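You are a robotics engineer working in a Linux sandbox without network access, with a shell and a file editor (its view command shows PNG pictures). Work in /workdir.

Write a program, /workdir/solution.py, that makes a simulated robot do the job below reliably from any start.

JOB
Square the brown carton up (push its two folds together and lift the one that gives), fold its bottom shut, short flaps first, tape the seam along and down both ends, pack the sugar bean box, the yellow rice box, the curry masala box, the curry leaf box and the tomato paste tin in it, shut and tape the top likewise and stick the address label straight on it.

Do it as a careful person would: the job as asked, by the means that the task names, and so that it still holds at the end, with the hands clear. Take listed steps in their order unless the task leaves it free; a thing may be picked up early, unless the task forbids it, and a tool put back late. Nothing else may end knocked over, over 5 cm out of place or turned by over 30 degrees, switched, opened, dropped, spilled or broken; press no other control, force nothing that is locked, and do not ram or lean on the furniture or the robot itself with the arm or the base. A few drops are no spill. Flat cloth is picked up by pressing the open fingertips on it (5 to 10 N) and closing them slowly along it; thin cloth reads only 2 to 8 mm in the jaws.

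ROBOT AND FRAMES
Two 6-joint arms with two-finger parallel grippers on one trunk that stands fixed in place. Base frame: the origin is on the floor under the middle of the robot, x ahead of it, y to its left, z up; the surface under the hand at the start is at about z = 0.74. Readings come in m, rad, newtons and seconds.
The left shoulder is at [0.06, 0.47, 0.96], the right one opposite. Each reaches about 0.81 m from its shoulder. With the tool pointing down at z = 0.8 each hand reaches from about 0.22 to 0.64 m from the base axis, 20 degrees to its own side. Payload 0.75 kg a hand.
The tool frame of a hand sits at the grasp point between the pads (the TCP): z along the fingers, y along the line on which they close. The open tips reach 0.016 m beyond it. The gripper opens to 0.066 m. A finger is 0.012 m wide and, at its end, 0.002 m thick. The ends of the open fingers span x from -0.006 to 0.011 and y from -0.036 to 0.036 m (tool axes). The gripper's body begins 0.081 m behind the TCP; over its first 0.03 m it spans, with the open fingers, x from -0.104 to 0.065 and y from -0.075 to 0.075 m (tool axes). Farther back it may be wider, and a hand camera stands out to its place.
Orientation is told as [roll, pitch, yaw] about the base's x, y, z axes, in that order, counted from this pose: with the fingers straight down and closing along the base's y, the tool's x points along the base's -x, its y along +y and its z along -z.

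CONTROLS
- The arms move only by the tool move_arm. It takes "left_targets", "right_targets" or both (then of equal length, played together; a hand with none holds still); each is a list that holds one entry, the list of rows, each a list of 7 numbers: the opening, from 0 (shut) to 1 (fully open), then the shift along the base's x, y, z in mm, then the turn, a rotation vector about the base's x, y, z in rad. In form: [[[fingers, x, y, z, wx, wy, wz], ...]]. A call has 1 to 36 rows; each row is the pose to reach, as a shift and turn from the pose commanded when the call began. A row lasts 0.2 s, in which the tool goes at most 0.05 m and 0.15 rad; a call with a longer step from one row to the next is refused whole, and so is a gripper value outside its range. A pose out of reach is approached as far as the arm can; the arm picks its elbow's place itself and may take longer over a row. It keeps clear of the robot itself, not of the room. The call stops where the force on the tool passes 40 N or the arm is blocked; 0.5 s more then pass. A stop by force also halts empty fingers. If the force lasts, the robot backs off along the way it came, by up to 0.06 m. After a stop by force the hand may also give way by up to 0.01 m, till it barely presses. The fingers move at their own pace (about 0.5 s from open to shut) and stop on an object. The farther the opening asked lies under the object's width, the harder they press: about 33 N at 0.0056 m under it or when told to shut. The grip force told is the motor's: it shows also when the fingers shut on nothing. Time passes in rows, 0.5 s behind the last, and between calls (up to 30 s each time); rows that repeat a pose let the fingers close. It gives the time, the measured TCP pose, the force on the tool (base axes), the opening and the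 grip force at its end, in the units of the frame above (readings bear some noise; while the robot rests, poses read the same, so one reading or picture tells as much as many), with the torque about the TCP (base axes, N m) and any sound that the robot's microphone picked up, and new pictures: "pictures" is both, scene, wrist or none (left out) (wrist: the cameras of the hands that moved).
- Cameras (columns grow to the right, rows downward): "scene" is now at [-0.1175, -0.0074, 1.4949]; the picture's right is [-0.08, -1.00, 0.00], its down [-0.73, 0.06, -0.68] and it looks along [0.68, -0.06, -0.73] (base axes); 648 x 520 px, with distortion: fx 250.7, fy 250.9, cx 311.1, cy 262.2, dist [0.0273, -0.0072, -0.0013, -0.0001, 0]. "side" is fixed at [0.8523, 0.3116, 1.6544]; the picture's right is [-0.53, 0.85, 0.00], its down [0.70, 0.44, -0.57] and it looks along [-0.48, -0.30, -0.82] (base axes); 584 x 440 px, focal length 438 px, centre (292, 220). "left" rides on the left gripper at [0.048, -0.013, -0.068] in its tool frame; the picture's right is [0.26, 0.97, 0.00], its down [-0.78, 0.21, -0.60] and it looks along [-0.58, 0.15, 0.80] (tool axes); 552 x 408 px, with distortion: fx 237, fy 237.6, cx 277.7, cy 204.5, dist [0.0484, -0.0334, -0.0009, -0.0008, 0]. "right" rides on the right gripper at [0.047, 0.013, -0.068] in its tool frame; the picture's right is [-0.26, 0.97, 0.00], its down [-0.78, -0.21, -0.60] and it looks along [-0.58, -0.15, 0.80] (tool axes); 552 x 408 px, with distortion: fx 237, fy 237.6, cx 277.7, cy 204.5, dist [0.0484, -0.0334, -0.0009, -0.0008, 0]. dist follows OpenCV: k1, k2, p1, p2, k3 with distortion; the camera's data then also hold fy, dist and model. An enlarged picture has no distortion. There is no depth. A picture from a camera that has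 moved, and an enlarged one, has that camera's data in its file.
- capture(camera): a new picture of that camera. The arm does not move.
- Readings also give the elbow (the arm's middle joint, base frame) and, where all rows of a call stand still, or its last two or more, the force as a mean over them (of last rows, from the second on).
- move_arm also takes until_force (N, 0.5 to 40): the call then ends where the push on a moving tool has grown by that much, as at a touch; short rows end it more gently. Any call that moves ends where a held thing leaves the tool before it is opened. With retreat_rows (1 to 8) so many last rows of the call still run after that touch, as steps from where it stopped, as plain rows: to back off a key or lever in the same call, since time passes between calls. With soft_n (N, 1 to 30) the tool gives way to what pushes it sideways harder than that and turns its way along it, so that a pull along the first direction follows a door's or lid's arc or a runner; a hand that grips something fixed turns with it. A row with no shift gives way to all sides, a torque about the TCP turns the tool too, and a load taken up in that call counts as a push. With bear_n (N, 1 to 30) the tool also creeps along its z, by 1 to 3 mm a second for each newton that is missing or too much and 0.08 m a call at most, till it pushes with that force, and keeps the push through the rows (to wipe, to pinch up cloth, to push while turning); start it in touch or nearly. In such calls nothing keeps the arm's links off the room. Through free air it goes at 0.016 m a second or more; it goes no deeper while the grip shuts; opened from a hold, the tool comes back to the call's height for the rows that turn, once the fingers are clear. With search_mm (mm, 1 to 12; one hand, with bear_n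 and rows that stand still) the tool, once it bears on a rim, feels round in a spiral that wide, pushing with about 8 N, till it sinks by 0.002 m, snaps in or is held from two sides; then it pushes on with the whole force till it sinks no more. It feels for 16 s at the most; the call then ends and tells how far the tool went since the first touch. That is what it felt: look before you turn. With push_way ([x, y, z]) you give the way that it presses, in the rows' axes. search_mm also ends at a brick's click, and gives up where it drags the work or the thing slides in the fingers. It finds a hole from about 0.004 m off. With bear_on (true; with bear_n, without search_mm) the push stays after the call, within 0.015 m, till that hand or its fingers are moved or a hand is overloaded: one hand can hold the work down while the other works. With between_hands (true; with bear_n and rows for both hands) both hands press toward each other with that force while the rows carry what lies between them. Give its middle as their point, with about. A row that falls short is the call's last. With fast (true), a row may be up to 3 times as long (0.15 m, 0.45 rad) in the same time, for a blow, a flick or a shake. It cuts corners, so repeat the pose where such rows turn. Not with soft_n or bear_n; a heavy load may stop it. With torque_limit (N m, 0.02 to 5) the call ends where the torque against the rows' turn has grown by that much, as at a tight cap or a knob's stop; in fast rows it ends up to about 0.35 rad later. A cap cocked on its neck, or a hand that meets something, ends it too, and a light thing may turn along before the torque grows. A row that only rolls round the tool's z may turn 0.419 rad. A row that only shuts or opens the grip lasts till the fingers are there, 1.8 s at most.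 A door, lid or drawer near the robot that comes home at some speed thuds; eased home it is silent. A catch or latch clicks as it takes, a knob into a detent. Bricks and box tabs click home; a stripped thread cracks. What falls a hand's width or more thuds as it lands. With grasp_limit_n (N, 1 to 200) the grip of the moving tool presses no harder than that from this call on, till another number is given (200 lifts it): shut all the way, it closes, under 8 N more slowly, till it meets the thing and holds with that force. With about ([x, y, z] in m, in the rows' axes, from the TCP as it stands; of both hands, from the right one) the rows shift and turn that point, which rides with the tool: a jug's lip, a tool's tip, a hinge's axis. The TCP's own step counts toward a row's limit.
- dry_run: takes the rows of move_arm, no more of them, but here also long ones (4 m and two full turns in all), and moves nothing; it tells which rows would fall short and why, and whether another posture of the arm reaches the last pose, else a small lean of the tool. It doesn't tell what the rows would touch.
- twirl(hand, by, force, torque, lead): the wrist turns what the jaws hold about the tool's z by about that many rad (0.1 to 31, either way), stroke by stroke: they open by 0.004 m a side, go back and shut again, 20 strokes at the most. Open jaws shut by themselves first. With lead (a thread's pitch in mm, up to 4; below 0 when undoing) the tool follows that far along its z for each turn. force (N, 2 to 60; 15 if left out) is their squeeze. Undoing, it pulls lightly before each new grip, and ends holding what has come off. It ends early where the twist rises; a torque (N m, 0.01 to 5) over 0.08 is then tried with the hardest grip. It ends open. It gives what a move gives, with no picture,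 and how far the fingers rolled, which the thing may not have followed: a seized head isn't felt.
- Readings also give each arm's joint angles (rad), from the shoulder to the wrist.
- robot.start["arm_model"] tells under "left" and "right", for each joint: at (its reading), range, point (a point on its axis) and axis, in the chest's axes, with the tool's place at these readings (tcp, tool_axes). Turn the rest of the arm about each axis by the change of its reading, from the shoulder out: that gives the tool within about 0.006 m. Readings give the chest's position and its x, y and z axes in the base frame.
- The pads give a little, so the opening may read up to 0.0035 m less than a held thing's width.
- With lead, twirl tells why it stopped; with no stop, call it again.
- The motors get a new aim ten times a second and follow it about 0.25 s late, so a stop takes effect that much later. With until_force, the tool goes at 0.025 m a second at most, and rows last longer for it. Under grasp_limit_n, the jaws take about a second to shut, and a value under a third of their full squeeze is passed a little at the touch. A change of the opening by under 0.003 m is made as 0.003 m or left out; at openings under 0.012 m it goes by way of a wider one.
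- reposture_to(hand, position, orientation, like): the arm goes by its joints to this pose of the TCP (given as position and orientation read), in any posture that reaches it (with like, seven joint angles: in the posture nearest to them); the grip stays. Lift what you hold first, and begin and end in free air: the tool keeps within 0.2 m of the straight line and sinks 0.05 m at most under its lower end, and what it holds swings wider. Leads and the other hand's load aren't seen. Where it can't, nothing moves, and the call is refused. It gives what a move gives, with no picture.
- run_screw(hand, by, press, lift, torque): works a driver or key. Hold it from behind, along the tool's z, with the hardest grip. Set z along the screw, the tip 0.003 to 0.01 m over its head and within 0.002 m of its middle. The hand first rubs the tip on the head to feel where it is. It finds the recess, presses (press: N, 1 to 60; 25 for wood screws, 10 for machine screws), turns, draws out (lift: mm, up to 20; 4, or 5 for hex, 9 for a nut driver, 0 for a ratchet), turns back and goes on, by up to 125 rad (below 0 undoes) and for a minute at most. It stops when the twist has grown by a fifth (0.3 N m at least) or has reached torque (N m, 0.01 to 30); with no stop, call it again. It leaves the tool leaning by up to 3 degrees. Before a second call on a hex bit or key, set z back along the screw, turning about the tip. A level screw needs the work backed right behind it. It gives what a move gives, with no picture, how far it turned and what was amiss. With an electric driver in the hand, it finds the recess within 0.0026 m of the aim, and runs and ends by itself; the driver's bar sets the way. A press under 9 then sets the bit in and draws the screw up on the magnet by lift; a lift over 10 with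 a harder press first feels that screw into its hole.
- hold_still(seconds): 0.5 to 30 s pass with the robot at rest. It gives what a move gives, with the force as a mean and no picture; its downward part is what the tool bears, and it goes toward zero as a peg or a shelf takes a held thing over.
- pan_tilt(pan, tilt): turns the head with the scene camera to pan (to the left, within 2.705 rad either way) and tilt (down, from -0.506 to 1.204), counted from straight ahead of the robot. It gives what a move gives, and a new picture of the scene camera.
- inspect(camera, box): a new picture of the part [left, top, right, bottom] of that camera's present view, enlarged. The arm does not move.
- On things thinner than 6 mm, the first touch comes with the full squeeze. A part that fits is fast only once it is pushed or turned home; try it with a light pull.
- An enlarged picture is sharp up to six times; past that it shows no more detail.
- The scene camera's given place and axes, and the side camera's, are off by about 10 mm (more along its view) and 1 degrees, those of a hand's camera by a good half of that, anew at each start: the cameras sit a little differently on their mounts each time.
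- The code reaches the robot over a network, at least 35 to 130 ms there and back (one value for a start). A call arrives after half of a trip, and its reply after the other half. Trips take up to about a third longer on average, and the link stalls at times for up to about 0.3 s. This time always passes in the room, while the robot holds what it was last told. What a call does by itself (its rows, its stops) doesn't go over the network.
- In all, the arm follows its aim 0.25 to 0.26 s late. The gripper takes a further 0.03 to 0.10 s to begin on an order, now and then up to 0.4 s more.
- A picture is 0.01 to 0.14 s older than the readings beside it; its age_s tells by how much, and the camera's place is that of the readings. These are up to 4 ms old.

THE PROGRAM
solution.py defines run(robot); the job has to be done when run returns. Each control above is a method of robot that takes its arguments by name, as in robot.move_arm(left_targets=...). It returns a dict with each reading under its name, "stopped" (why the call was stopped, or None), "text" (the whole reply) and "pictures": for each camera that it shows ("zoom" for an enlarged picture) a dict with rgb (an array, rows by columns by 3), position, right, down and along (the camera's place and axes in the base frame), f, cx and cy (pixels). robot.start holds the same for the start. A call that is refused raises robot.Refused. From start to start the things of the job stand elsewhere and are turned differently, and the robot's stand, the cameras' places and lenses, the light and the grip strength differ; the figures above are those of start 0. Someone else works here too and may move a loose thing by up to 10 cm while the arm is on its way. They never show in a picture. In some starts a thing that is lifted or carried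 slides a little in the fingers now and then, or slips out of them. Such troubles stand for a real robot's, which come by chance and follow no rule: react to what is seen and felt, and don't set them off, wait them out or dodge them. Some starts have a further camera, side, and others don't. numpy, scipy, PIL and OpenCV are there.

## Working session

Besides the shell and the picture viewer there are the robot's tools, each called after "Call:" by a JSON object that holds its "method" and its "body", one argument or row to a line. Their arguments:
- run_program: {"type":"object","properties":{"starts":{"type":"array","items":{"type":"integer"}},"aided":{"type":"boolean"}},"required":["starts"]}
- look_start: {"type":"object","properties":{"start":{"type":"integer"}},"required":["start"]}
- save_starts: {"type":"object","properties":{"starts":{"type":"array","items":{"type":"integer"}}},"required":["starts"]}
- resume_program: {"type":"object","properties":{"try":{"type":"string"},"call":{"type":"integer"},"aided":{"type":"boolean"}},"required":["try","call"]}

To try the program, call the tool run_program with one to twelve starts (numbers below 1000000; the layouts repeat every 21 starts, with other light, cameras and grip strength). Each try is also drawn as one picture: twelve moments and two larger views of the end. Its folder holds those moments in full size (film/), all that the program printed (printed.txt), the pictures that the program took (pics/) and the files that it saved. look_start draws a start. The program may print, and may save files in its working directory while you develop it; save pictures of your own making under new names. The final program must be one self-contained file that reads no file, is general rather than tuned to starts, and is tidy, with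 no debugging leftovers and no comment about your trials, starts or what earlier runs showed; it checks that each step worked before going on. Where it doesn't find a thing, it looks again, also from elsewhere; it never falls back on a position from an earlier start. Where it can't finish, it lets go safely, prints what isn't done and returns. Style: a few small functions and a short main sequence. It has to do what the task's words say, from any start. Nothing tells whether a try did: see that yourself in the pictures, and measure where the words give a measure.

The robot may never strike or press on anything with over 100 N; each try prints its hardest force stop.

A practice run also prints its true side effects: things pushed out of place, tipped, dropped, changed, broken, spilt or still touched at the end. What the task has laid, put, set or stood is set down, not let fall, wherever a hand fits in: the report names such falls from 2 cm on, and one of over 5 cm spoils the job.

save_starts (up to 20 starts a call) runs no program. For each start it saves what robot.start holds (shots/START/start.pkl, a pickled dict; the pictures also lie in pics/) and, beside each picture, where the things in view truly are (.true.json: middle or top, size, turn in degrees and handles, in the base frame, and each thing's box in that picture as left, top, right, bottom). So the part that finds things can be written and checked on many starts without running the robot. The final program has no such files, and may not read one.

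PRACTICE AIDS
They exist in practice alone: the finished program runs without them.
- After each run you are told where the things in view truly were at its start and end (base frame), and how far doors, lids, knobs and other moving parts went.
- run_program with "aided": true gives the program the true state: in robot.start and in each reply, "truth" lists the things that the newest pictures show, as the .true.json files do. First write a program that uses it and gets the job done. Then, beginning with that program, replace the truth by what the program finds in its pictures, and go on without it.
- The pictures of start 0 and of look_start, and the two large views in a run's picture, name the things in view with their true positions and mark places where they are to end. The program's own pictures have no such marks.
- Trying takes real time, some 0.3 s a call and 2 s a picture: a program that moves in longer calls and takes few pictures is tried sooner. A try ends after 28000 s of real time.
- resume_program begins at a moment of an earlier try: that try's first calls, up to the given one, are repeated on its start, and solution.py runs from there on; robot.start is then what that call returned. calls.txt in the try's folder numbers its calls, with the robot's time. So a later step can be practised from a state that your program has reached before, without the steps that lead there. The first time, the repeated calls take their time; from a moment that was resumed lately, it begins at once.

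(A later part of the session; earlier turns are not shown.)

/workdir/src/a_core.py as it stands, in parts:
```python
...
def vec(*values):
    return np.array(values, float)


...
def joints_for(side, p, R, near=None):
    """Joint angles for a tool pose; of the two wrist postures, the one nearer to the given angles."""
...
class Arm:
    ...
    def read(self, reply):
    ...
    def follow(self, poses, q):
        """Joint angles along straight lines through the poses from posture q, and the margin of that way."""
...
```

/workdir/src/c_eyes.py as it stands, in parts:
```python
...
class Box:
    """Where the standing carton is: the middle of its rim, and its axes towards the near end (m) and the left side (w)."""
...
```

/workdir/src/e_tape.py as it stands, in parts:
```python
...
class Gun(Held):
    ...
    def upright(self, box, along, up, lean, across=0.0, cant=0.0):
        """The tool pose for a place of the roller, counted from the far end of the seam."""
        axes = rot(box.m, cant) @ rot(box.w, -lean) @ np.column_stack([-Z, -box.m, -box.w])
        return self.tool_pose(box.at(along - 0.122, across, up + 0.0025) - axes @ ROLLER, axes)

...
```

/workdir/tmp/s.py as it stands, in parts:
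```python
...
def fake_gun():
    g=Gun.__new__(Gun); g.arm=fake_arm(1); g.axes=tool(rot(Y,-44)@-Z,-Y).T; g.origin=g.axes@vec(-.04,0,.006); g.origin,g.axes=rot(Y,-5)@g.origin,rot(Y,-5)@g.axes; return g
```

View /workdir/tmp/m.png

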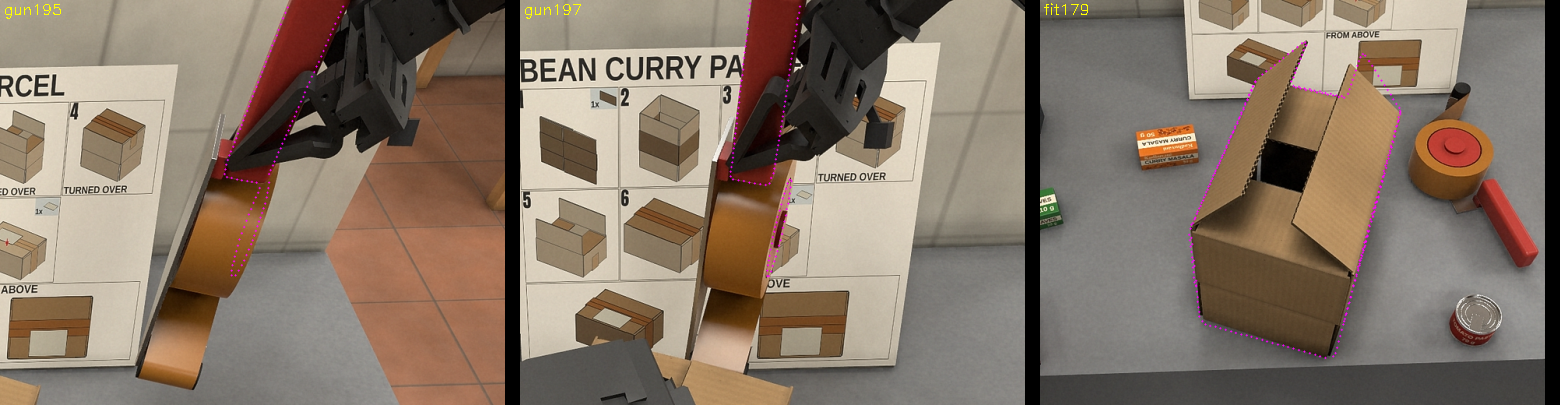

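```bash
cd /workdir; for n in 67 70 80 74 87 79 69 71 73 77 78 83; do echo "== $n"; sed -n '/checkpoint.*standing it up/,/ hold l/p' runs/091_start$n/log.txt | grep -E "^see|held| l p|  r p|hold l" | grep -vE "pinch|carried" | sed -E 's/ ftf=[-0-9]+| ktf=[-0-9]+| [lkrf]w=[0-9]+| w0\.[0-9]+| dR\[[^]]*\]|see upturned//g' | cut -c1-110 | awk 'NR>1' | tail -10 | grep -v "^\[[0-9]*\]  r p" ; done 2>&1 | head -120
```

```text
== 67
[201] held kbf=-2 lbf=149 ltf=-0 rbf=146 rtf=0 ([0.365, -0.15, 0.876], -20.0, 90)
[201]  l p[ 0.307 -0.036  0.904] dp[8 0 7] f[  8 -12   3] q[ 1.1  0.7  0.9 -0.1  1.4 -2.3]
 [ 0.3969 -0.0721] [160.7  96.3  -1. ] 1.6 
 [ 0.3969 -0.072 ] [160.6  96.1  -1. ] 1.6 
[213] held fbf=84 kbf=70 lbf=91 rbf=89 ([0.362, -0.156, 0.876], -20.0, 90)
[213]  l p[ 0.411 -0.032  0.96 ] dp[-1 -4 19] f[  8 -10   8] q[0.8 0.7 0.9 0.7 1.2 1.8]
 [ 0.3925 -0.0816] [160.8  94.3  39.1] 1.61 
[223] hold l p[ 0.312 -0.057  0.943] dp[-1 -3 15] f[-2  4 14] q[ 1.2  0.7  0.9 -0.2  1.3 -2.2]
== 70
[162] held fbf=-1 lbf=143 ltf=-0 rbf=153 rtf=0 ([0.347, -0.16, 0.876], -20.0, 90)
[162]  l p[ 0.294 -0.049  0.904] dp[8 0 7] f[  8 -13   3] q[ 1.2  0.8  0.9 -0.1  1.4 -2.3]
 [ 0.3795 -0.0799] [160.1  93.5  -0.9] 1.47 
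 [ 0.3798 -0.08  ] [160.2  94.4  -0.9] 1.48 
[174] held fbf=86 kbf=72 lbf=90 rbf=94 ([0.346, -0.165, 0.876], -20.0, 90)
[174]  l p[ 0.394 -0.04   0.957] dp[-1 -3 16] f[ 8 -9  6] q[0.8 0.7 1.  0.7 1.2 1.8]
 [ 0.3774 -0.0844] [160.4  89.1  39.7] 1.6 
[183] hold l p[ 0.299 -0.059  0.944] dp[ 1 -3 16] f[-2 -2 16] q[ 1.2  0.7  1.  -0.2  1.3 -2.2]
== 80
[163] held fbf=-2 lbf=141 ltf=-0 rbf=156 rtf=0 ([0.349, -0.156, 0.876], -21.0, 90)
[163]  l p[ 0.295 -0.044  0.908] dp[ 7  0 11] f[  7 -13   4] q[ 1.2  0.8  0.9 -0.1  1.4 -2.3]
 [ 0.3849 -0.0766] [159.   99.8  -0.5] 1.38 
 [ 0.385  -0.0767] [159.  107.   -0.5] 1.39 
[175] held fbf=84 kbf=70 lbf=90 rbf=96 ([0.35, -0.16, 0.876], -21.0, 90)
[175]  l p[ 0.402 -0.035  0.96 ] dp[ 0 -2 19] f[ 8 -9  7] q[0.8 0.7 0.9 0.7 1.2 1.8]
 [ 0.3821 -0.0843] [159.6  90.8  73.5] 1.62 
[184] hold l p[ 0.303 -0.058  0.946] dp[ 0 -3 19] f[-2 -3 15] q[ 1.2  0.7  0.9 -0.2  1.3 -2.2]
== 74
[154] held kbf=-2 lbf=150 ltf=-0 rbf=151 rtf=0 ([0.356, -0.159, 0.876], -19.0, 90)
[154]  l p[ 0.295 -0.049  0.902] dp[7 1 5] f[  8 -11   2] q[ 1.2  0.8  0.9 -0.1  1.4 -2.3]
 [ 0.3855 -0.0801] [160.6  99.9  -0.5] 1.4 
 [ 0.3853 -0.08  ] [160.5  90.2  -0.5] 1.37 
[166] held fbf=84 kbf=74 lbf=91 rbf=92 ([0.355, -0.159, 0.876], -20.0, 90)
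[166]  l p[ 0.399 -0.04   0.957] dp[-2 -3 16] f[ 6 -9  7] q[0.8 0.7 1.  0.7 1.2 1.8]
 [ 0.3821 -0.0845] [160.7  92.7  40.7] 1.64 
[175] hold l p[ 0.303 -0.059  0.945] dp[ 1 -2 17] f[-1 -2 17] q[ 1.2  0.7  0.9 -0.2  1.3 -2.2]
== 87
[158] held fbf=-1 lbf=146 ltf=-0 rbf=150 rtf=0 ([0.349, -0.155, 0.876], -20.0, 90)
[158]  l p[ 0.294 -0.045  0.904] dp[7 1 7] f[  8 -12   3] q[ 1.2  0.8  0.9 -0.1  1.4 -2.3]
 [ 0.3851 -0.0792] [159.8  45.   -0.4] 1.42 
 [ 0.3828 -0.0783] [159.8 107.6  -0.4] 1.38 
[170] held fbf=82 kbf=74 lbf=90 rbf=92 ([0.348, -0.158, 0.876], -20.0, 90)
[170]  l p[ 0.398 -0.039  0.957] dp[-1 -4 16] f[  7 -10   5] q[0.8 0.7 1.  0.7 1.2 1.8]
 [ 0.3801 -0.0841] [159.7  93.7  49.2] 1.6 
[179] hold l p[ 0.302 -0.057  0.945] dp[ 2 -2 17] f[ 0 -5 20] q[ 1.2  0.7  1.  -0.2  1.3 -2.2]
== 79
[213] held fbf=-2 lbf=143 ltf=0 rbf=153 rtf=-0 ([0.353, -0.155, 0.876], -21.0, 90)
[213]  l p[ 0.303 -0.038  0.906] dp[7 0 8] f[  8 -10   3] q[ 1.2  0.7  0.9 -0.1  1.4 -2.3]
 [ 0.3908 -0.0736] [160.   96.4  -0.7] 1.48 
 [ 0.3908 -0.0734] [159.9  96.2  -0.6] 1.47 
[225] held fbf=83 kbf=70 lbf=90 rbf=94 ([0.354, -0.16, 0.876], -21.0, 90)
[225]  l p[ 0.406 -0.034  0.96 ] dp[-1 -4 18] f[ 8 -8  7] q[0.8 0.7 0.9 0.7 1.2 1.8]
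 [ 0.3937 -0.0811] [159.7  91.7  79.8] 1.6 
[234] hold l p[ 0.315 -0.056  0.944] dp[ 1 -4 16] f[ 2 -4 14] q[ 1.2  0.7  0.9 -0.2  1.3 -2.3]
== 69
 [ 0.3804 -0.0973] [161.   88.9  52.9] 1.68 
[168]  l p[0.332 0.419 1.047] dp[ 2 -1 -3] f[ 5 -2  1] q[ 0.2 -0.3  1.9  0.   1.5  0.2]
 [ 0.3801 -0.0971] [161.   89.2  52.7] 1.69 
 [ 0.3893 -0.0641] [160.1  88.1  54.1] 1.63 
[199] held fbf=89 kbf=80 lbf=90 rbf=93 ([0.356, -0.148, 0.876], -21.0, 90)
[199]  l p[ 0.403 -0.026  0.951] dp[-2 -5  9] f[ 7 -8  7] q[0.8 0.7 1.  0.7 1.2 1.8]
 [ 0.3936 -0.0691] [159.7  91.6  79.5] 1.64 
[208] hold l p[ 0.316 -0.044  0.944] dp[ 2 -4 16] f[-1 -3 18] q[ 1.2  0.7  1.  -0.2  1.3 -2.3]
== 71
[160] held fbf=-0 lbf=142 ltf=0 rbf=155 rtf=-0 ([0.348, -0.151, 0.876], -21.0, 90)
[160]  l p[ 0.296 -0.037  0.907] dp[ 7 -1 10] f[  7 -11   3] q[ 1.2  0.7  1.  -0.1  1.3 -2.3]
 [ 0.3851 -0.0704] [159.7  92.8  -0.1] 1.53 
 [ 0.3852 -0.0705] [159.8  93.5  -0.2] 1.54 
[172] held fbf=83 kbf=73 lbf=95 rbf=96 ([0.349, -0.153, 0.876], -21.0, 90)
[172]  l p[ 0.402 -0.031  0.958] dp[ 1 -4 17] f[ 7 -9  7] q[0.8 0.7 1.  0.7 1.2 1.8]
 [ 0.3852 -0.0707] [159.9  94.9  41.9] 1.54 
[181] hold l p[ 0.307 -0.046  0.947] dp[ 1 -5 19] f[-1 -2 12] q[ 1.2  0.6  1.  -0.2  1.3 -2.2]
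== 73
[159] held kbf=-2 lbf=151 ltf=-0 rbf=147 rtf=0 ([0.351, -0.143, 0.876], -22.0, 90)
[159]  l p[ 0.296 -0.029  0.902] dp[6 1 5] f[  8 -10   2] q[ 1.2  0.7  1.  -0.1  1.3 -2.3]
 [ 0.3904 -0.0656] [158.4 103.9   0.2] 1.42 
 [ 0.3904 -0.0656] [158.4 103.9   0.1] 1.41 
[171] held fbf=82 kbf=79 lbf=92 rbf=90 ([0.349, -0.147, 0.876], -22.0, 90)
[171]  l p[ 0.406 -0.028  0.954] dp[-2 -5 12] f[  8 -11   8] q[0.8 0.7 1.  0.7 1.2 1.8]
 [ 0.3884 -0.0667] [158.8  96.1  47.3] 1.58 
[180] hold l p[ 0.31  -0.039  0.945] dp[ 1 -3 18] f[-2 -2 17] q[ 1.2  0.6  1.1 -0.2  1.2 -2.3]
== 77
[154] held fbf=-0 lbf=147 ltf=-0 rbf=156 rtf=0 ([0.351, -0.147, 0.876], -21.0, 90)
[154]  l p[ 0.299 -0.036  0.901] dp[8 1 4] f[  8 -12   2] q[ 1.2  0.7  1.  -0.1  1.3 -2.3]
 [ 0.3874 -0.0709] [159.6  98.1   0.4] 1.57 
 [ 0.3884 -0.0712] [159.6  97.9   0.4] 1.56 
[166] held fbf=82 kbf=78 lbf=90 rbf=96 ([0.351, -0.15, 0.876], -21.0, 90)
[166]  l p[ 0.403 -0.033  0.954] dp[-1 -6 12] f[ 6 -8  5] q[0.8 0.7 1.  0.7 1.2 1.8]
 [ 0.386  -0.0718] [159.7  96.4  53.8] 1.55 
[175] hold l p[ 0.307 -0.047  0.945] dp[ 0 -4 17] f[-2 -3 25] q[ 1.2  0.6  1.  -0.2  1.2 -2.2]
== 78
[184] held fbf=-1 lbf=144 ltf=0 rbf=156 rtf=0 ([0.352, -0.151, 0.876], -22.0, 90)
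[184]  l p[ 0.297 -0.036  0.901] dp[7 3 4] f[  8 -12   4] q[ 1.2  0.7  1.  -0.1  1.4 -2.3]
 [ 0.3841 -0.0696] [158.8  97.8  -1.2] 1.56 
 [ 0.3843 -0.0695] [158.7  98.1  -1. ] 1.6 
[196] held fbf=82 kbf=77 lbf=89 rbf=96 ([0.354, -0.153, 0.876], -22.0, 90)
[196]  l p[ 0.399 -0.031  0.955] dp[-2 -4 13] f[ 8 -9  8] q[0.8 0.7 1.  0.7 1.2 1.8]
 [ 0.3848 -0.0686] [159.2  98.8  46.1] 1.56 
[205] hold l p[ 0.306 -0.041  0.943] dp[ 0 -2 16] f[ 0 -6 20] q[ 1.2  0.6  1.1 -0.2  1.2 -2.2]
== 83
[185] held fbf=-2 lbf=141 ltf=0 rbf=153 rtf=0 ([0.349, -0.143, 0.876], -20.0, 90)
[185]  l p[ 0.294 -0.037  0.908] dp[ 7  0 11] f[  8 -12   3] q[ 1.2  0.7  1.  -0.1  1.4 -2.3]
 [ 0.3847 -0.068 ] [160.1  92.9  -1.4] 1.84 
 [ 0.3847 -0.0681] [160.1  91.8  -1.4] 1.86 
[197] held fbf=83 kbf=80 lbf=90 rbf=94 ([0.352, -0.146, 0.876], -20.0, 90)
[197]  l p[ 0.398 -0.028  0.951] dp[-2 -4 10] f[ 7 -8  7] q[0.8 0.7 1.  0.7 1.2 1.8]
 [ 0.3843 -0.068 ] [160.2  97.3  46.5] 1.75 
[206] hold l p[ 0.306 -0.042  0.944] dp[ 1 -2 16] f[-2 -4 20] q[ 1.2  0.6  1.1 -0.2  1.2 -2.2]
```

```bash
cd /workdir; sed -n '/checkpoint.*setting it upright/,$p' runs/091_start79/log.txt | grep -v slack | cut -c1-170 | awk 'NR>14' | head -110; cat src/h_label.py
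```

```text
[393] down l p[0.28  0.45  0.775] dp[-1  0 -1] dR[ 0.   0.2 -0.5] f[0 0 3] w0.0652 q[-0.   0.1  2.7  0.5  0.3 -1.3]
drop 0.01
[401] set l p[ 0.387 -0.038  0.787] dp[ 3 -1  6] dR[-0.6 -0.7 -0.2] f[ 5 -5  6] w0.0552 q[ 1.   1.1  0.8  0.2  1.2 -1. ]
see opened [ 0.3787 -0.0291] [159.1 -32.4 -33.5] 1.68 
[406]  ftf=-34 ktf=-34 ltf=0 rtf=0 ([0.351, -0.115, 0.792], 159.0, 90)
curry masala box [0.6632 0.1806 0.7666] left 0.01
  seen [0.6626 0.177  0.7435] 1.03
[412] curry masala box [[0.662, 0.176, 0.755], 43.0, 0]
[417] down l p[0.649 0.174 0.768] dp[1 3 0] dR[0.3 0.1 0.3] f[-11   6   1] w0.065 q[ 0.6  1.1  0.8 -0.5  0.9  1.6]
drop 0.0095
[425] set l p[ 0.332 -0.012  0.844] dp[ 3 -3 18] dR[-1.1 -0.5  0.7] f[ 9 -1 36] w0.0529 q[ 0.9  0.9  1.   0.4  1.4 -1.1]
see opened [ 0.3809 -0.057 ] [147.8   4.2 -27.7] 1.45 
[430]  fbf=90 ftf=-34 ktf=-28 ltf=0 lw=88 rtf=-2 ([0.337, -0.136, 0.792], 147.0, 90)
curry leaf box [0.5133 0.3202 1.0203] left 0.0094
  seen [0.5147 0.3178 1.0531] 0.97
[435] curry leaf box [[0.512, 0.318, 0.754], 59.0, 0]
[437] down l p[0.513 0.317 0.767] dp[1 0 0] dR[-0.2 -0.1  0. ] f[-4  3  3] w0.0661 q[ 0.5  0.7  1.7 -0.7  0.8  2.1]
drop 0.01
[443] set l p[ 0.389 -0.031  0.821] dp[-2  1 -4] dR[0.3 0.2 0.1] f[ 1 -3  0] w0.0459 q[ 1.1  1.   0.7 -0.4  1.3  2.3]
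see opened [ 0.3808 -0.057 ] [147.8 -32.6 -27.6] 1.88 
[448]  fbf=90 ftf=-34 ktf=-28 ltf=0 lw=88 rtf=-2 ([0.337, -0.136, 0.792], 147.0, 90)
tomato paste tin [ 0.3248 -0.4958  0.    ] right 0.01
  seen [ 0.3242 -0.499   0.    ] 0.81
[453] tomato paste tin [[0.32, -0.503, 0.759], -163.0, 0]
[457] down r p[ 0.322 -0.5    0.775] dp[-1  0  1] dR[-0.3 -0.3 -0.4] f[ 1 -1  2] w0.0661 q[-0.   0.3  2.3 -0.2  0.7  2.7]
drop 0.01
[464] set r p[ 0.355 -0.09   0.827] dp[-1 -1  0] dR[ 0.   0.2 -0.3] f[0 0 1] w0.0532 q[ 0.9  0.6  1.4 -0.   1.2 -0.1]
('sugar bean b', array([ 0.064, -0.003,  0.021]), -120.0, 0) ('yellow rice ', array([-0.009, -0.008,  0.018]), 57.0, 0) ('curry masala', array([ 0.072, -0.009,  0.057]), 
checkpoint 469 packing the goods 818 cpu 26
see opened [ 0.3809 -0.0569] [147.8 -32.6 -27.6] 1.84 
[470]  fbf=90 ftf=-34 ktf=-28 ltf=0 lw=88 rtf=-2 ([0.337, -0.136, 0.792], 147.0, 90)
[477] held kbf=90 ktf=-28 kw=92 lbf=90 ltf=91 lw=88 rbf=90 rtf=84 rw=88 ([0.337, -0.136, 0.792], 147.0, 90)
[477]  l p[0.338 0.008 0.862] dp[ 4 -1  7] dR[-0.7 -0.6  0.2] f[ 2 -2  6] w0.0 q[ 1.   0.6  1.4  0.1  0.9 -1.2]
[477]  r p[ 0.444 -0.077  0.857] dp[-3  4  2] dR[ 0.4 -0.   0.3] f[-1  3  5] w0.0 q[ 0.9  0.8  1.1 -0.3  1.3  1.5]
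[479] far kbf=90 ktf=-28 kw=92 lbf=90 ltf=147 lw=88 rbf=90 rtf=100 rw=88 ([0.337, -0.136, 0.792], 147.0, 90)
[479]  l p[0.339 0.007 0.847] dp[ 5 -3 16] dR[-1.5 -1.1  0. ] f[-2  3 18] w0.0 q[ 1.   0.6  1.4  0.1  0.8 -1.2]
[479]  r p[ 0.466 -0.089  0.813] dp[-5  7  0] dR[0.4 0.2 0.7] f[-9 -5  2] w0.0 q[ 0.8  0.9  1.1 -0.3  1.2  1.5]
[484] held fbf=90 ftf=84 kbf=90 ktf=-28 kw=92 ltf=91 rbf=90 rtf=102 rw=88 ([0.337, -0.136, 0.792], 147.0, 90)
[484]  r p[ 0.376 -0.104  0.865] dp[3 3 7] dR[ 0.7 -1.1 -0.2] f[2 2 7] w0.0 q[0.8 0.3 2.1 0.9 0.2 2.1]
[485] right fbf=90 ftf=90 kbf=90 ktf=-28 kw=92 ltf=91 rbf=90 rtf=102 rw=88 ([0.337, -0.136, 0.792], 147.0, 90)
[485]  l p[0.339 0.007 0.846] dp[ 5 -3 14] dR[-1.6 -1.  -0.1] f[-2  3 16] w0.0 q[ 1.   0.6  1.5  0.1  0.8 -1.2]
[485]  r p[ 0.377 -0.104  0.858] dp[ 4  3 14] dR[ 1.1 -1.2 -0.2] f[-5 -8 16] w0.0 q[0.8 0.3 2.1 1.  0.1 2. ]
[491] held fbf=90 ftf=90 kbf=90 ktf=80 kw=92 lbf=90 ltf=91 lw=88 rtf=90 ([0.337, -0.136, 0.792], 147.0, 90)
[491]  l p[ 0.421 -0.034  0.867] dp[-3 -6 12] dR[-1.5  0.  -0.2] f[ 2 -5  8] w0.0 q[0.7 1.  0.7 0.7 1.3 1.6]
[497] hold l p[ 0.309 -0.015  0.859] dp[ 0 -3 14] dR[-1.1 -0.6  0.1] f[-5  3 21] w0.0661 q[ 1.2  0.6  1.4 -0.2  0.9 -2.4]
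[497] shut fbf=90 ftf=90 ktf=90 lbf=90 ltf=91 lw=88 rbf=90 rtf=90 rw=88 ([0.337, -0.136, 0.792], 147.0, 90)
checkpoint 499 shutting the top 891 cpu 27
gun lies [ 0.3131 -0.3649  0.1209] 1 home [ 0.3113 -0.3649  0.1181]
[507] pinch r p[ 0.311 -0.367  0.769] dp[-2 -2  0] dR[-0.3  0.2 -0.4] f[4 1 0] w0.0216 q[ 0.4  0.3  2.4 -0.   0.5  0.3]
[508] led r p[ 0.334 -0.364  0.769] dp[-1 -1  0] dR[-0.3  0.3  0. ] f[-5 -2  1] w0.0216 q[ 0.4  0.3  2.3 -0.   0.5  0.3]
[508] gun [[0.414, -0.339, 0.769], 7.0, 0]
gun lies [ 0.3357 -0.3622  0.124 ] 1 home [ 0.3113 -0.3649  0.1181]
gun at hand [ 0.3357 -0.3622  0.124 ] [ 0.3354 -0.3615  0.1177] 1.0
[517] gun [[0.414, -0.339, 0.769], 7.0, 0]
[521] pinch r p[ 0.378 -0.357  0.763] dp[3 0 0] dR[ 0.2 -0.2 -0.7] f[-1  0  4] w0.0218 q[ 0.5  0.4  2.6 -2.7  0.7 -0. ]
gun [ 1.   0.1 -1.2] [ 0.2 -0.1  0.3] 0.44
gun [ 0.3 -0.3 -1.6] [-0.1 -0.9 -0. ] 0.91
  528 (-0.016, -0.04, 3.0) [-0.  1. -2.] [-5.  8. -4.]  [ 0.   0.2 -0.2]
  529 (0.016, -0.04, 3.0, 0.004) [-22.   1.   0.] [-9.  8. -4.] r [ 0.1 -2.9  1. ]
  530 (0.016, -0.012, 3.0, 0.004) [-20.   3.   0.] [-6.  1. -8.] r [ 0.2 -2.4  1. ]
  531 (0.01, 0.001, 5.0) [-8.  1.  3.] [-4.  2. -6.]  [-0.3 -0.9  0.3]
  532 (0.015, 0.007, 8.0) [1. 2. 2.] [-4.  9. -2.]  [-0.4  0.3 -0.2]
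  534 (0.026, -0.011, 10.0, -0.006, 3.3) [-9.  2. 19.] [-1. -3. 11.] r [-2.4 -1.3  0.2]
  536 (0.08, -0.011, 10.0, -0.006, 3.3) [-5.  4. 19.] [-2.  7.  5.] r [-2.6 -0.8  0.1]
  541 (0.08, -0.011, 10.0, -0.006, 3.3) [-3.  3. 19.] [-1.  4.  2.]  [-2.6 -0.7  0.1]
  542 (0.16, -0.011, 15.0, -0.006, 3.3) [-6.  6. 18.] [-2. -6.  6.] rr [-2.5 -0.9  0.7]
  543 (0.24, -0.011, 25.0, -0.006, 2.5) [-6.  4. 17.] [-3. -5.  5.] rr [-1.7 -1.2  1. ]
  546 (0.256, -0.002, 25.0) [3. 4. 8.] [ 1.  3. -8.]  [-1.   0.6 -0.2]
  548 (0.27, -0.004, 30.0) [3. 2. 1.] [-5. -7. -4.]  [-0.5  0.4 -0.2]
  549 (0.274, -0.008, 45.0) [ 3.  1. -1.] [-6. -7. -4.]  [-0.4  0.5 -0.2]
  550 (0.266, -0.016, 58.0) [ 2. -0. -1.] [-7. -7. -4.]  [-0.4  0.4 -0.2]
  552 (0.248, -0.016, 58.0) [ 3.  0. -3.] [ 8.  8. -7.]  [-0.2  0.7 -0.1]
  553 (0.226, -0.018, 58.0) [16.  1. -5.] [12.  7. -5.] r [-1.3  2.   0.3]
  555 (0.226, -0.035, 58.0) [15.  2. -5.] [ 5. -1. -2.] r [-1.   1.8  0.5]
[556]  text: ['heard: snap, rip']
  556 (0.226, -0.058, 57.0) [14.  2. -4.] [ 4. -1. -1.] r [-1.2  1.8  0.7]
  558 (0.228, -0.058, 50.0) [12.  2. -4.] [ 9.  7. -6.]  [-0.9  1.6  0.1]
[559]  text: ['heard: snap']
  559 (0.231, -0.058, 44.0) [10.  1. -3.] [ 9.  8. -7.]  [-0.9  1.  -0.1]
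  560 (0.234, -0.058, 38.0) [10.  2.  1.] [ 9.  6. -4.]  [-0.9  1.   0.1]
  561 (0.238, -0.058, 32.0) [11.  3.  3.] [ 8.  7. -3.]  [-1.   1.   0.1]
  562 (0.29, -0.045, 35.0) [2. 1. 1.] [-6. -8. -4.]  [-0.4  0.3 -0.3]
  563 (0.31, 0.03, 50.0) [ 3. -0. -0.] [-9. -8. -6.]  [-0.4  0.5 -0.3]
[568]  STOP stopped in row 3 (right hand): the force on the tool passed its limit at 49 N (the readings are from after the stop); the commande
[575] gun [[0.415, -0.34, 0.769], 4.0, 0]
[575] down r p[ 0.376 -0.358  0.761] dp[ 0 -1  1] dR[ 0.  -0.2 -0.1] f[0 1 2] w0.0224 q[ 0.5  0.5  2.7 -2.7  0.9  0. ]
see closing [ 0.3828 -0.06  ] [147.   87.2  85.6] 1.71 
[579]  fbf=90 ftf=90 lbf=90 ltf=91 lw=88 ([0.337, -0.139, 0.792], 146.0, 90)
shut 2.07
tape 1 [0.21, 0.21, 0.21, 0.2, 0.2, 0.19, 0.17]
tape -1 [0.3, 0.25, 0.26, 0.25, 0.06, 0.0, 0.0]
checkpoint 584 taping the top 1035 cpu 28
see closing [ 0.3825 -0.0599] [147.1  90.3  86.8] 1.69 
[585]  fbf=90 ftf=90 lbf=90 ltf=91 lw=88 ([0.337, -0.139, 0.792], 146.0, 90)
(0, 1, 30) (array([0.133, 0.024, 0.009, 0.127, 0.045, 0.01 ]), np.float64(0.42))
[595] shut l p[0.567 0.301 0.822] dp[2 0 1] dR[ 0.1 -0.3 -0. ] f[-9  3  8] w0.0 q[ 0.6  0.8  1.9 -2.2  1.1  1.2]
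[600] TROUBLE the right hand cannot reach [ 0.4  -0.09  1.  ] fetch_label:2107 reach:402
[600]  l p[ 0.376 -0.013  0.948] dp[ 0  0 -1] dR[ 0.2 -0.3 -0.1] f[-2  5  0] w0.0 q[ 1.2  0.4  1.7 -1.5  0.5  0.3]
[600]  r p[ 0.331 -0.419  1.049] dp[ 1  1 -1] dR[0.1 0.3 0. ] f[2 1 0] w0.0524 q[ 0.2 -0.3  1.9  0.   1.5  0.2]
[601]  fbf=90 ftf=90 kbf=90 ktf=90 kw=92 ltf=91 lw=88 rtf=90 rw=88 ([0.337, -0.139, 0.792], 146.0, 90)
[642] TROUBLE the address label was not found fetch_label:2094 seek_label:1899 seek:907
[642]  l p[0.33  0.42  1.049] dp[ 0  0 -1] dR[-0.   0.1 -0. ] f[ 2  0 -1] w0.0199 q[ 0.2 -0.3  1.9  0.   1.5  0.2]
[642]  r p[ 0.331 -0.419  1.045] dp[ 1  1 -5] dR[-0.   0.8  0. ] f[ 1  0 -3] w0.0524 q[ 0.2 -0.3  1.9  0.   1.5  0.2]
[643]  fbf=90 ftf=90 lbf=90 ltf=91 lw=88 ([0.337, -0.139, 0.792], 146.0, 90)
[679] TROUBLE the address label was not found fetch_label:2094 seek_label:1899 seek:907
[679]  l p[0.331 0.42  1.049] dp[ 1  0 -1] dR[0.1 0.2 0.1] f[ 2 -1  0] w0.0199 q[ 0.2 -0.3  1.9 -0.   1.5  0.2]
[679]  r p[ 0.331 -0.419  1.044] dp[ 1  1 -6] dR[ 0.   0.8 -0. ] f[ 1  0 -4] w0.0524 q[ 0.2 -0.3  1.9  0.   1.5  0.2]
[680]  fbf=90 ftf=90 lbf=90 ltf=91 lw=88 ([0.337, -0.139, 0.792], 146.0, 90)
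[680] TROUBLE the address label was not found stick_label:2119
[680]  l p[0.331 0.42  1.049] dp[ 1  0 -1] dR[0.1 0.2 0.1] f[ 2 -1  0] w0.0199 q[ 0.2 -0.3  1.9 -0.   1.5  0.2]


# ---------------------------------------------------------------- the label

THIRD = 0.038
LID = 0.0025
LABEL_ACROSS = 0.041


class Label(Held):
    """The address label, pinched by its free end. Its axes start there: along it, to its left, and up."""

    def __init__(self, arm, skew, flip, slope):
        self.arm, self.slope = arm, slope
        self.axes = tool(heading(np.radians(skew)), flip * Z).T
        self.origin = vec(0.005, 0, TIP) - self.axes @ vec(0.015 - 0.00005 * abs(skew), -0.0003 * skew, 0)
        self.pitch = rot(np.cross(Z, heading(np.radians(skew))), 13)

    def taking(self, pose):
        """The way of the hand to the label on its feeder, and the pose to which it lifts it."""
        axes = about_z(pose[2])
        p, R = self.tool_pose(vec(*pose[:2], TABLE + FEEDER_TOP + 0.006) - 1.5 * THIRD * axes[:, 0], axes @ self.pitch)
        back = 0.03 * unit(R[:, 2] * [1, 1, 0])
        return [(p - back + 0.14 * Z, R), (p - back, R), (p, R), (p + 0.14 * Z, R)]

    def laying(self, box, hang, up=0.0):
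        """The tool pose while the label's other end rests on the carton and its loose part slopes by so many degrees."""
        axes = rot(box.w, self.slope) @ np.column_stack([-box.m, box.w, Z])
        fold = box.at(-1.5 * THIRD, LABEL_ACROSS, LID + 0.001 + up) + 2 * THIRD * rot(box.w, hang) @ box.m
        return self.tool_pose(fold - THIRD * axes[:, 0], axes)

    def measure(self, view):
        """See how the label hangs in the fingers; gives how much of its outline was found."""
        arm = self.arm

        def held(x):
            return self.origin + self.axes @ vec(x[0], x[1], 0), self.axes @ about_z(x[2])

        def shape(x):
            origin, axes = held(x)
            at, axes, parts = arm.p + arm.R @ origin, arm.R @ axes, []
            for bend in x[3:]:
                axes = axes @ about_y(bend)
                parts.append(at + block((0, THIRD), (-0.038, 0.038), (0,)) @ axes.T)
                at = at + THIRD * axes[:, 0]
            return parts

        x, support = fit([view], [LABEL.mask(view, arm.p)], shape, vec(0, 0, 0, 0, 0.22, 0.06),
                         vec(0.005, 0.008, 0.15, 0.05, 0.1, 0.05), (0.025, 0.012, 0.006, 0.004))
        draw(view, 'lab', shape(x)); log('label', (x[:2] * 1000).round(1), np.degrees(x[2:]).round(1), round(support, 2))  #D
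        self.origin, self.axes = held(x)
        return support


def plan_label(arm, pose, box):
    """The pinch that has the most room, both at the feeder and on the carton."""
    solids = np.array([STAND, block((0, 1), (-1, 1), (0.6, TABLE)), *on_table(FEEDER[:1], pose), solid((0.247, 0.177, 0.105), box.pose)])

    def merit(skew, flip, slope):
        label = Label(arm, skew, flip, slope)
        ways = label.taking(pose), [label.laying(box, hang) for hang in (45, 0)]
        room = [clearance(p + hand_points(opening) @ R.T, solids) for way, opening in zip(ways, (0.026, 0)) for p, R in way]
        margin = min(arm.posture(way)[1] for way in ways)
        DBG[skew, flip, slope] = (np.round(room, 3), round(margin, 2))  #D
        return min(*room[:4], 0.008) + min(*room[4:], 0.008) + 0.2 * min(margin, 0.12) - 0.00003 * (abs(skew) + slope)

    best = max(itertools.product(range(30, -91, -15), (1, -1), (30, 38, 46)), key=lambda choice: merit(*choice))
    log(best, DBG[best])  #D
    return Label(arm, *best)


def pressing(box, along, across, up):
    return by_tip(box.at(along, LABEL_ACROSS + across, LID + up), facing(0.27 * box.w - Z, box.m, -box.w))


def pat(rig, box, along):
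    """Press one half of the label down with both fingertips of the right hand, and stay on it."""
    way = [pressing(box, along, across, up) for across in (0.025, -0.025, 0) for up in (0.014, -0.005, -0.005, 0.014)]
    rig.move({rig.right: way[:-1]}, speed=0.04)
    rig.show('pat', rig.right); rig.snap(); rig.thing('label')  #D


def fetch_label(job, box):
    """Take the label off its feeder and hold it over its place, with the right hand looking on."""
    rig, (left, right) = job.rig, job.rig.arms
    job.bench.seek_label()
    label = plan_label(left, job.bench.label, box)
    way = label.taking(job.bench.label)
    rig.reach(left, way, 0.4, height=0.95)
    rig.go(left, *way[1], speed=0.1, free=True)
    rig.go(left, *way[2], speed=0.04, free=True)
    rig.settle(left)
    rig.go(left, grip=0, hold=4)
    rig.show('shut', left)  #D
    rig.go(left, *way[3], speed=0.06)
    rig.sweep(left, left.posture([label.laying(box, 45, 0.08), label.laying(box, 0)])[0])
    rig.go(left, *label.laying(box, 45, 0.03), speed=0.08, free=True)
    rig.settle(left)
    rig.reach(right, [pressing(box, -0.03, -0.05, 0.14), pressing(box, -0.024, 0.025, 0)], 0.62, height=1.0)
    if label.measure(job.eyes.hand(right)) < 0.5:
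        raise Failed('the label is not in the fingers')
    rig.thing('label')  #D
    return label


def stick_label(job):
    """Lay the label beside the seam and along it, and pat it down."""
    rig, (left, right) = job.rig, job.rig.arms
    job.see(closing, (90, 90))
    box = Box(job.carton, RIMS[closing])
    label = rig.retry(lambda: fetch_label(job, box))
    rig.go(left, *label.laying(box, 45, 0.012), speed=0.04, free=True)
    rig.settle(left)
    rig.move({left: [label.laying(box, hang) for hang in (45, 35, 25, 15, 7, 0)]}, speed=0.03)
    rig.show('laid', left); rig.snap(); rig.thing('label')  #D
    rig.go(right, *pressing(box, -0.024, 0.025, 0.025), speed=0.1, free=True)
    pat(rig, box, -0.024)
    rig.go(left, grip=0.2, hold=2)
    back = -0.04 * unit(left.aim_R[:, 2] * [1, 1, 0])
    rig.shift(left, back, speed=0.02)
    rig.shift(left, 0.1 * Z + back / 2, speed=0.08)
    rig.park(left)
    rig.shift(right, 0.025 * Z, speed=0.04)
    pat(rig, box, 0.024)
    rig.shift(right, 0.1 * Z, speed=0.08)
    rig.park(right)
    job.see(closing, (90, 90))
    box = Box(job.carton, RIMS[closing])
    place = box.at(0, LABEL_ACROSS, LID)
    pose = next(LABEL.candidates(job.eyes.scene(place, 0.2), place, 0.05, place[2] - TABLE), None)
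    dbg_label(job, box, pose)  #D
    if pose is None or abs(wrap(pose[2] - box.pose[2], np.pi)) > np.radians(10):
        raise Failed('the label does not lie straight on the carton')
```

```bash
cd /workdir; head -3 runs/091_start79/calls.txt | cut -c1-300; grep -n "" runs/091_start79/calls.txt | sed -n 564,574p | cut -c1-260; cat > tmp/g5.py <<'E'
exec(open('/workdir/tmp/s.py').read())
g=fake_gun()
for yaw in (147,160):
  box=Box(vec(.383,-.05,np.radians(yaw)),.1025); q=joints_for(1,*g.upright(box,.31,.03,50)); R=g.upright(box,0,0,3)[1]; a=g.arm
  way,m=a.follow([(vec(.36,-.28,1.17),R)],q); print(yaw,q,way,m)
  p,R=g.upright(box,-.034,-.04,3); print('  start',joints_for(1,vec(p[0] - 0.05, p[1] - 0.17, max(p[2] + 0.04, 1.08)), R))
E
python3 tmp/g5.py
```

```text
1 1.2 s reposture_to
2 3.2 s reposture_to
3 3.3 s inspect
564:564 995.5 s move_arm
565:565 996.9 s move_arm
566:566 999.1 s reposture_to
567:567 1000.0 s move_arm
568:568 1001.2 s move_arm
569:569 1008.0 s move_arm
570:570 1014.1 s move_arm
571:571 1015.5 s move_arm
572:572 1016.5 s move_arm
573:573 1017.6 s move_arm
574:574 1018.8 s move_arm
147 [ 1.754  0.819  0.747 -1.062  1.495  0.455] [array([ 0.363, -0.381,  1.751,  0.397,  1.169, -0.693])] 0.24600169195693833
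  start [ 0.149 -0.005  1.676  0.584  1.004 -1.067]
160 [ 1.831  0.431  1.426 -1.124  1.229  0.649] [array([ 0.274, -0.318,  1.697,  0.557,  1.304, -0.99 ])] 0.1685314427673048
  start [ 0.19   0.146  1.484  0.639  1.144 -1.213]
```

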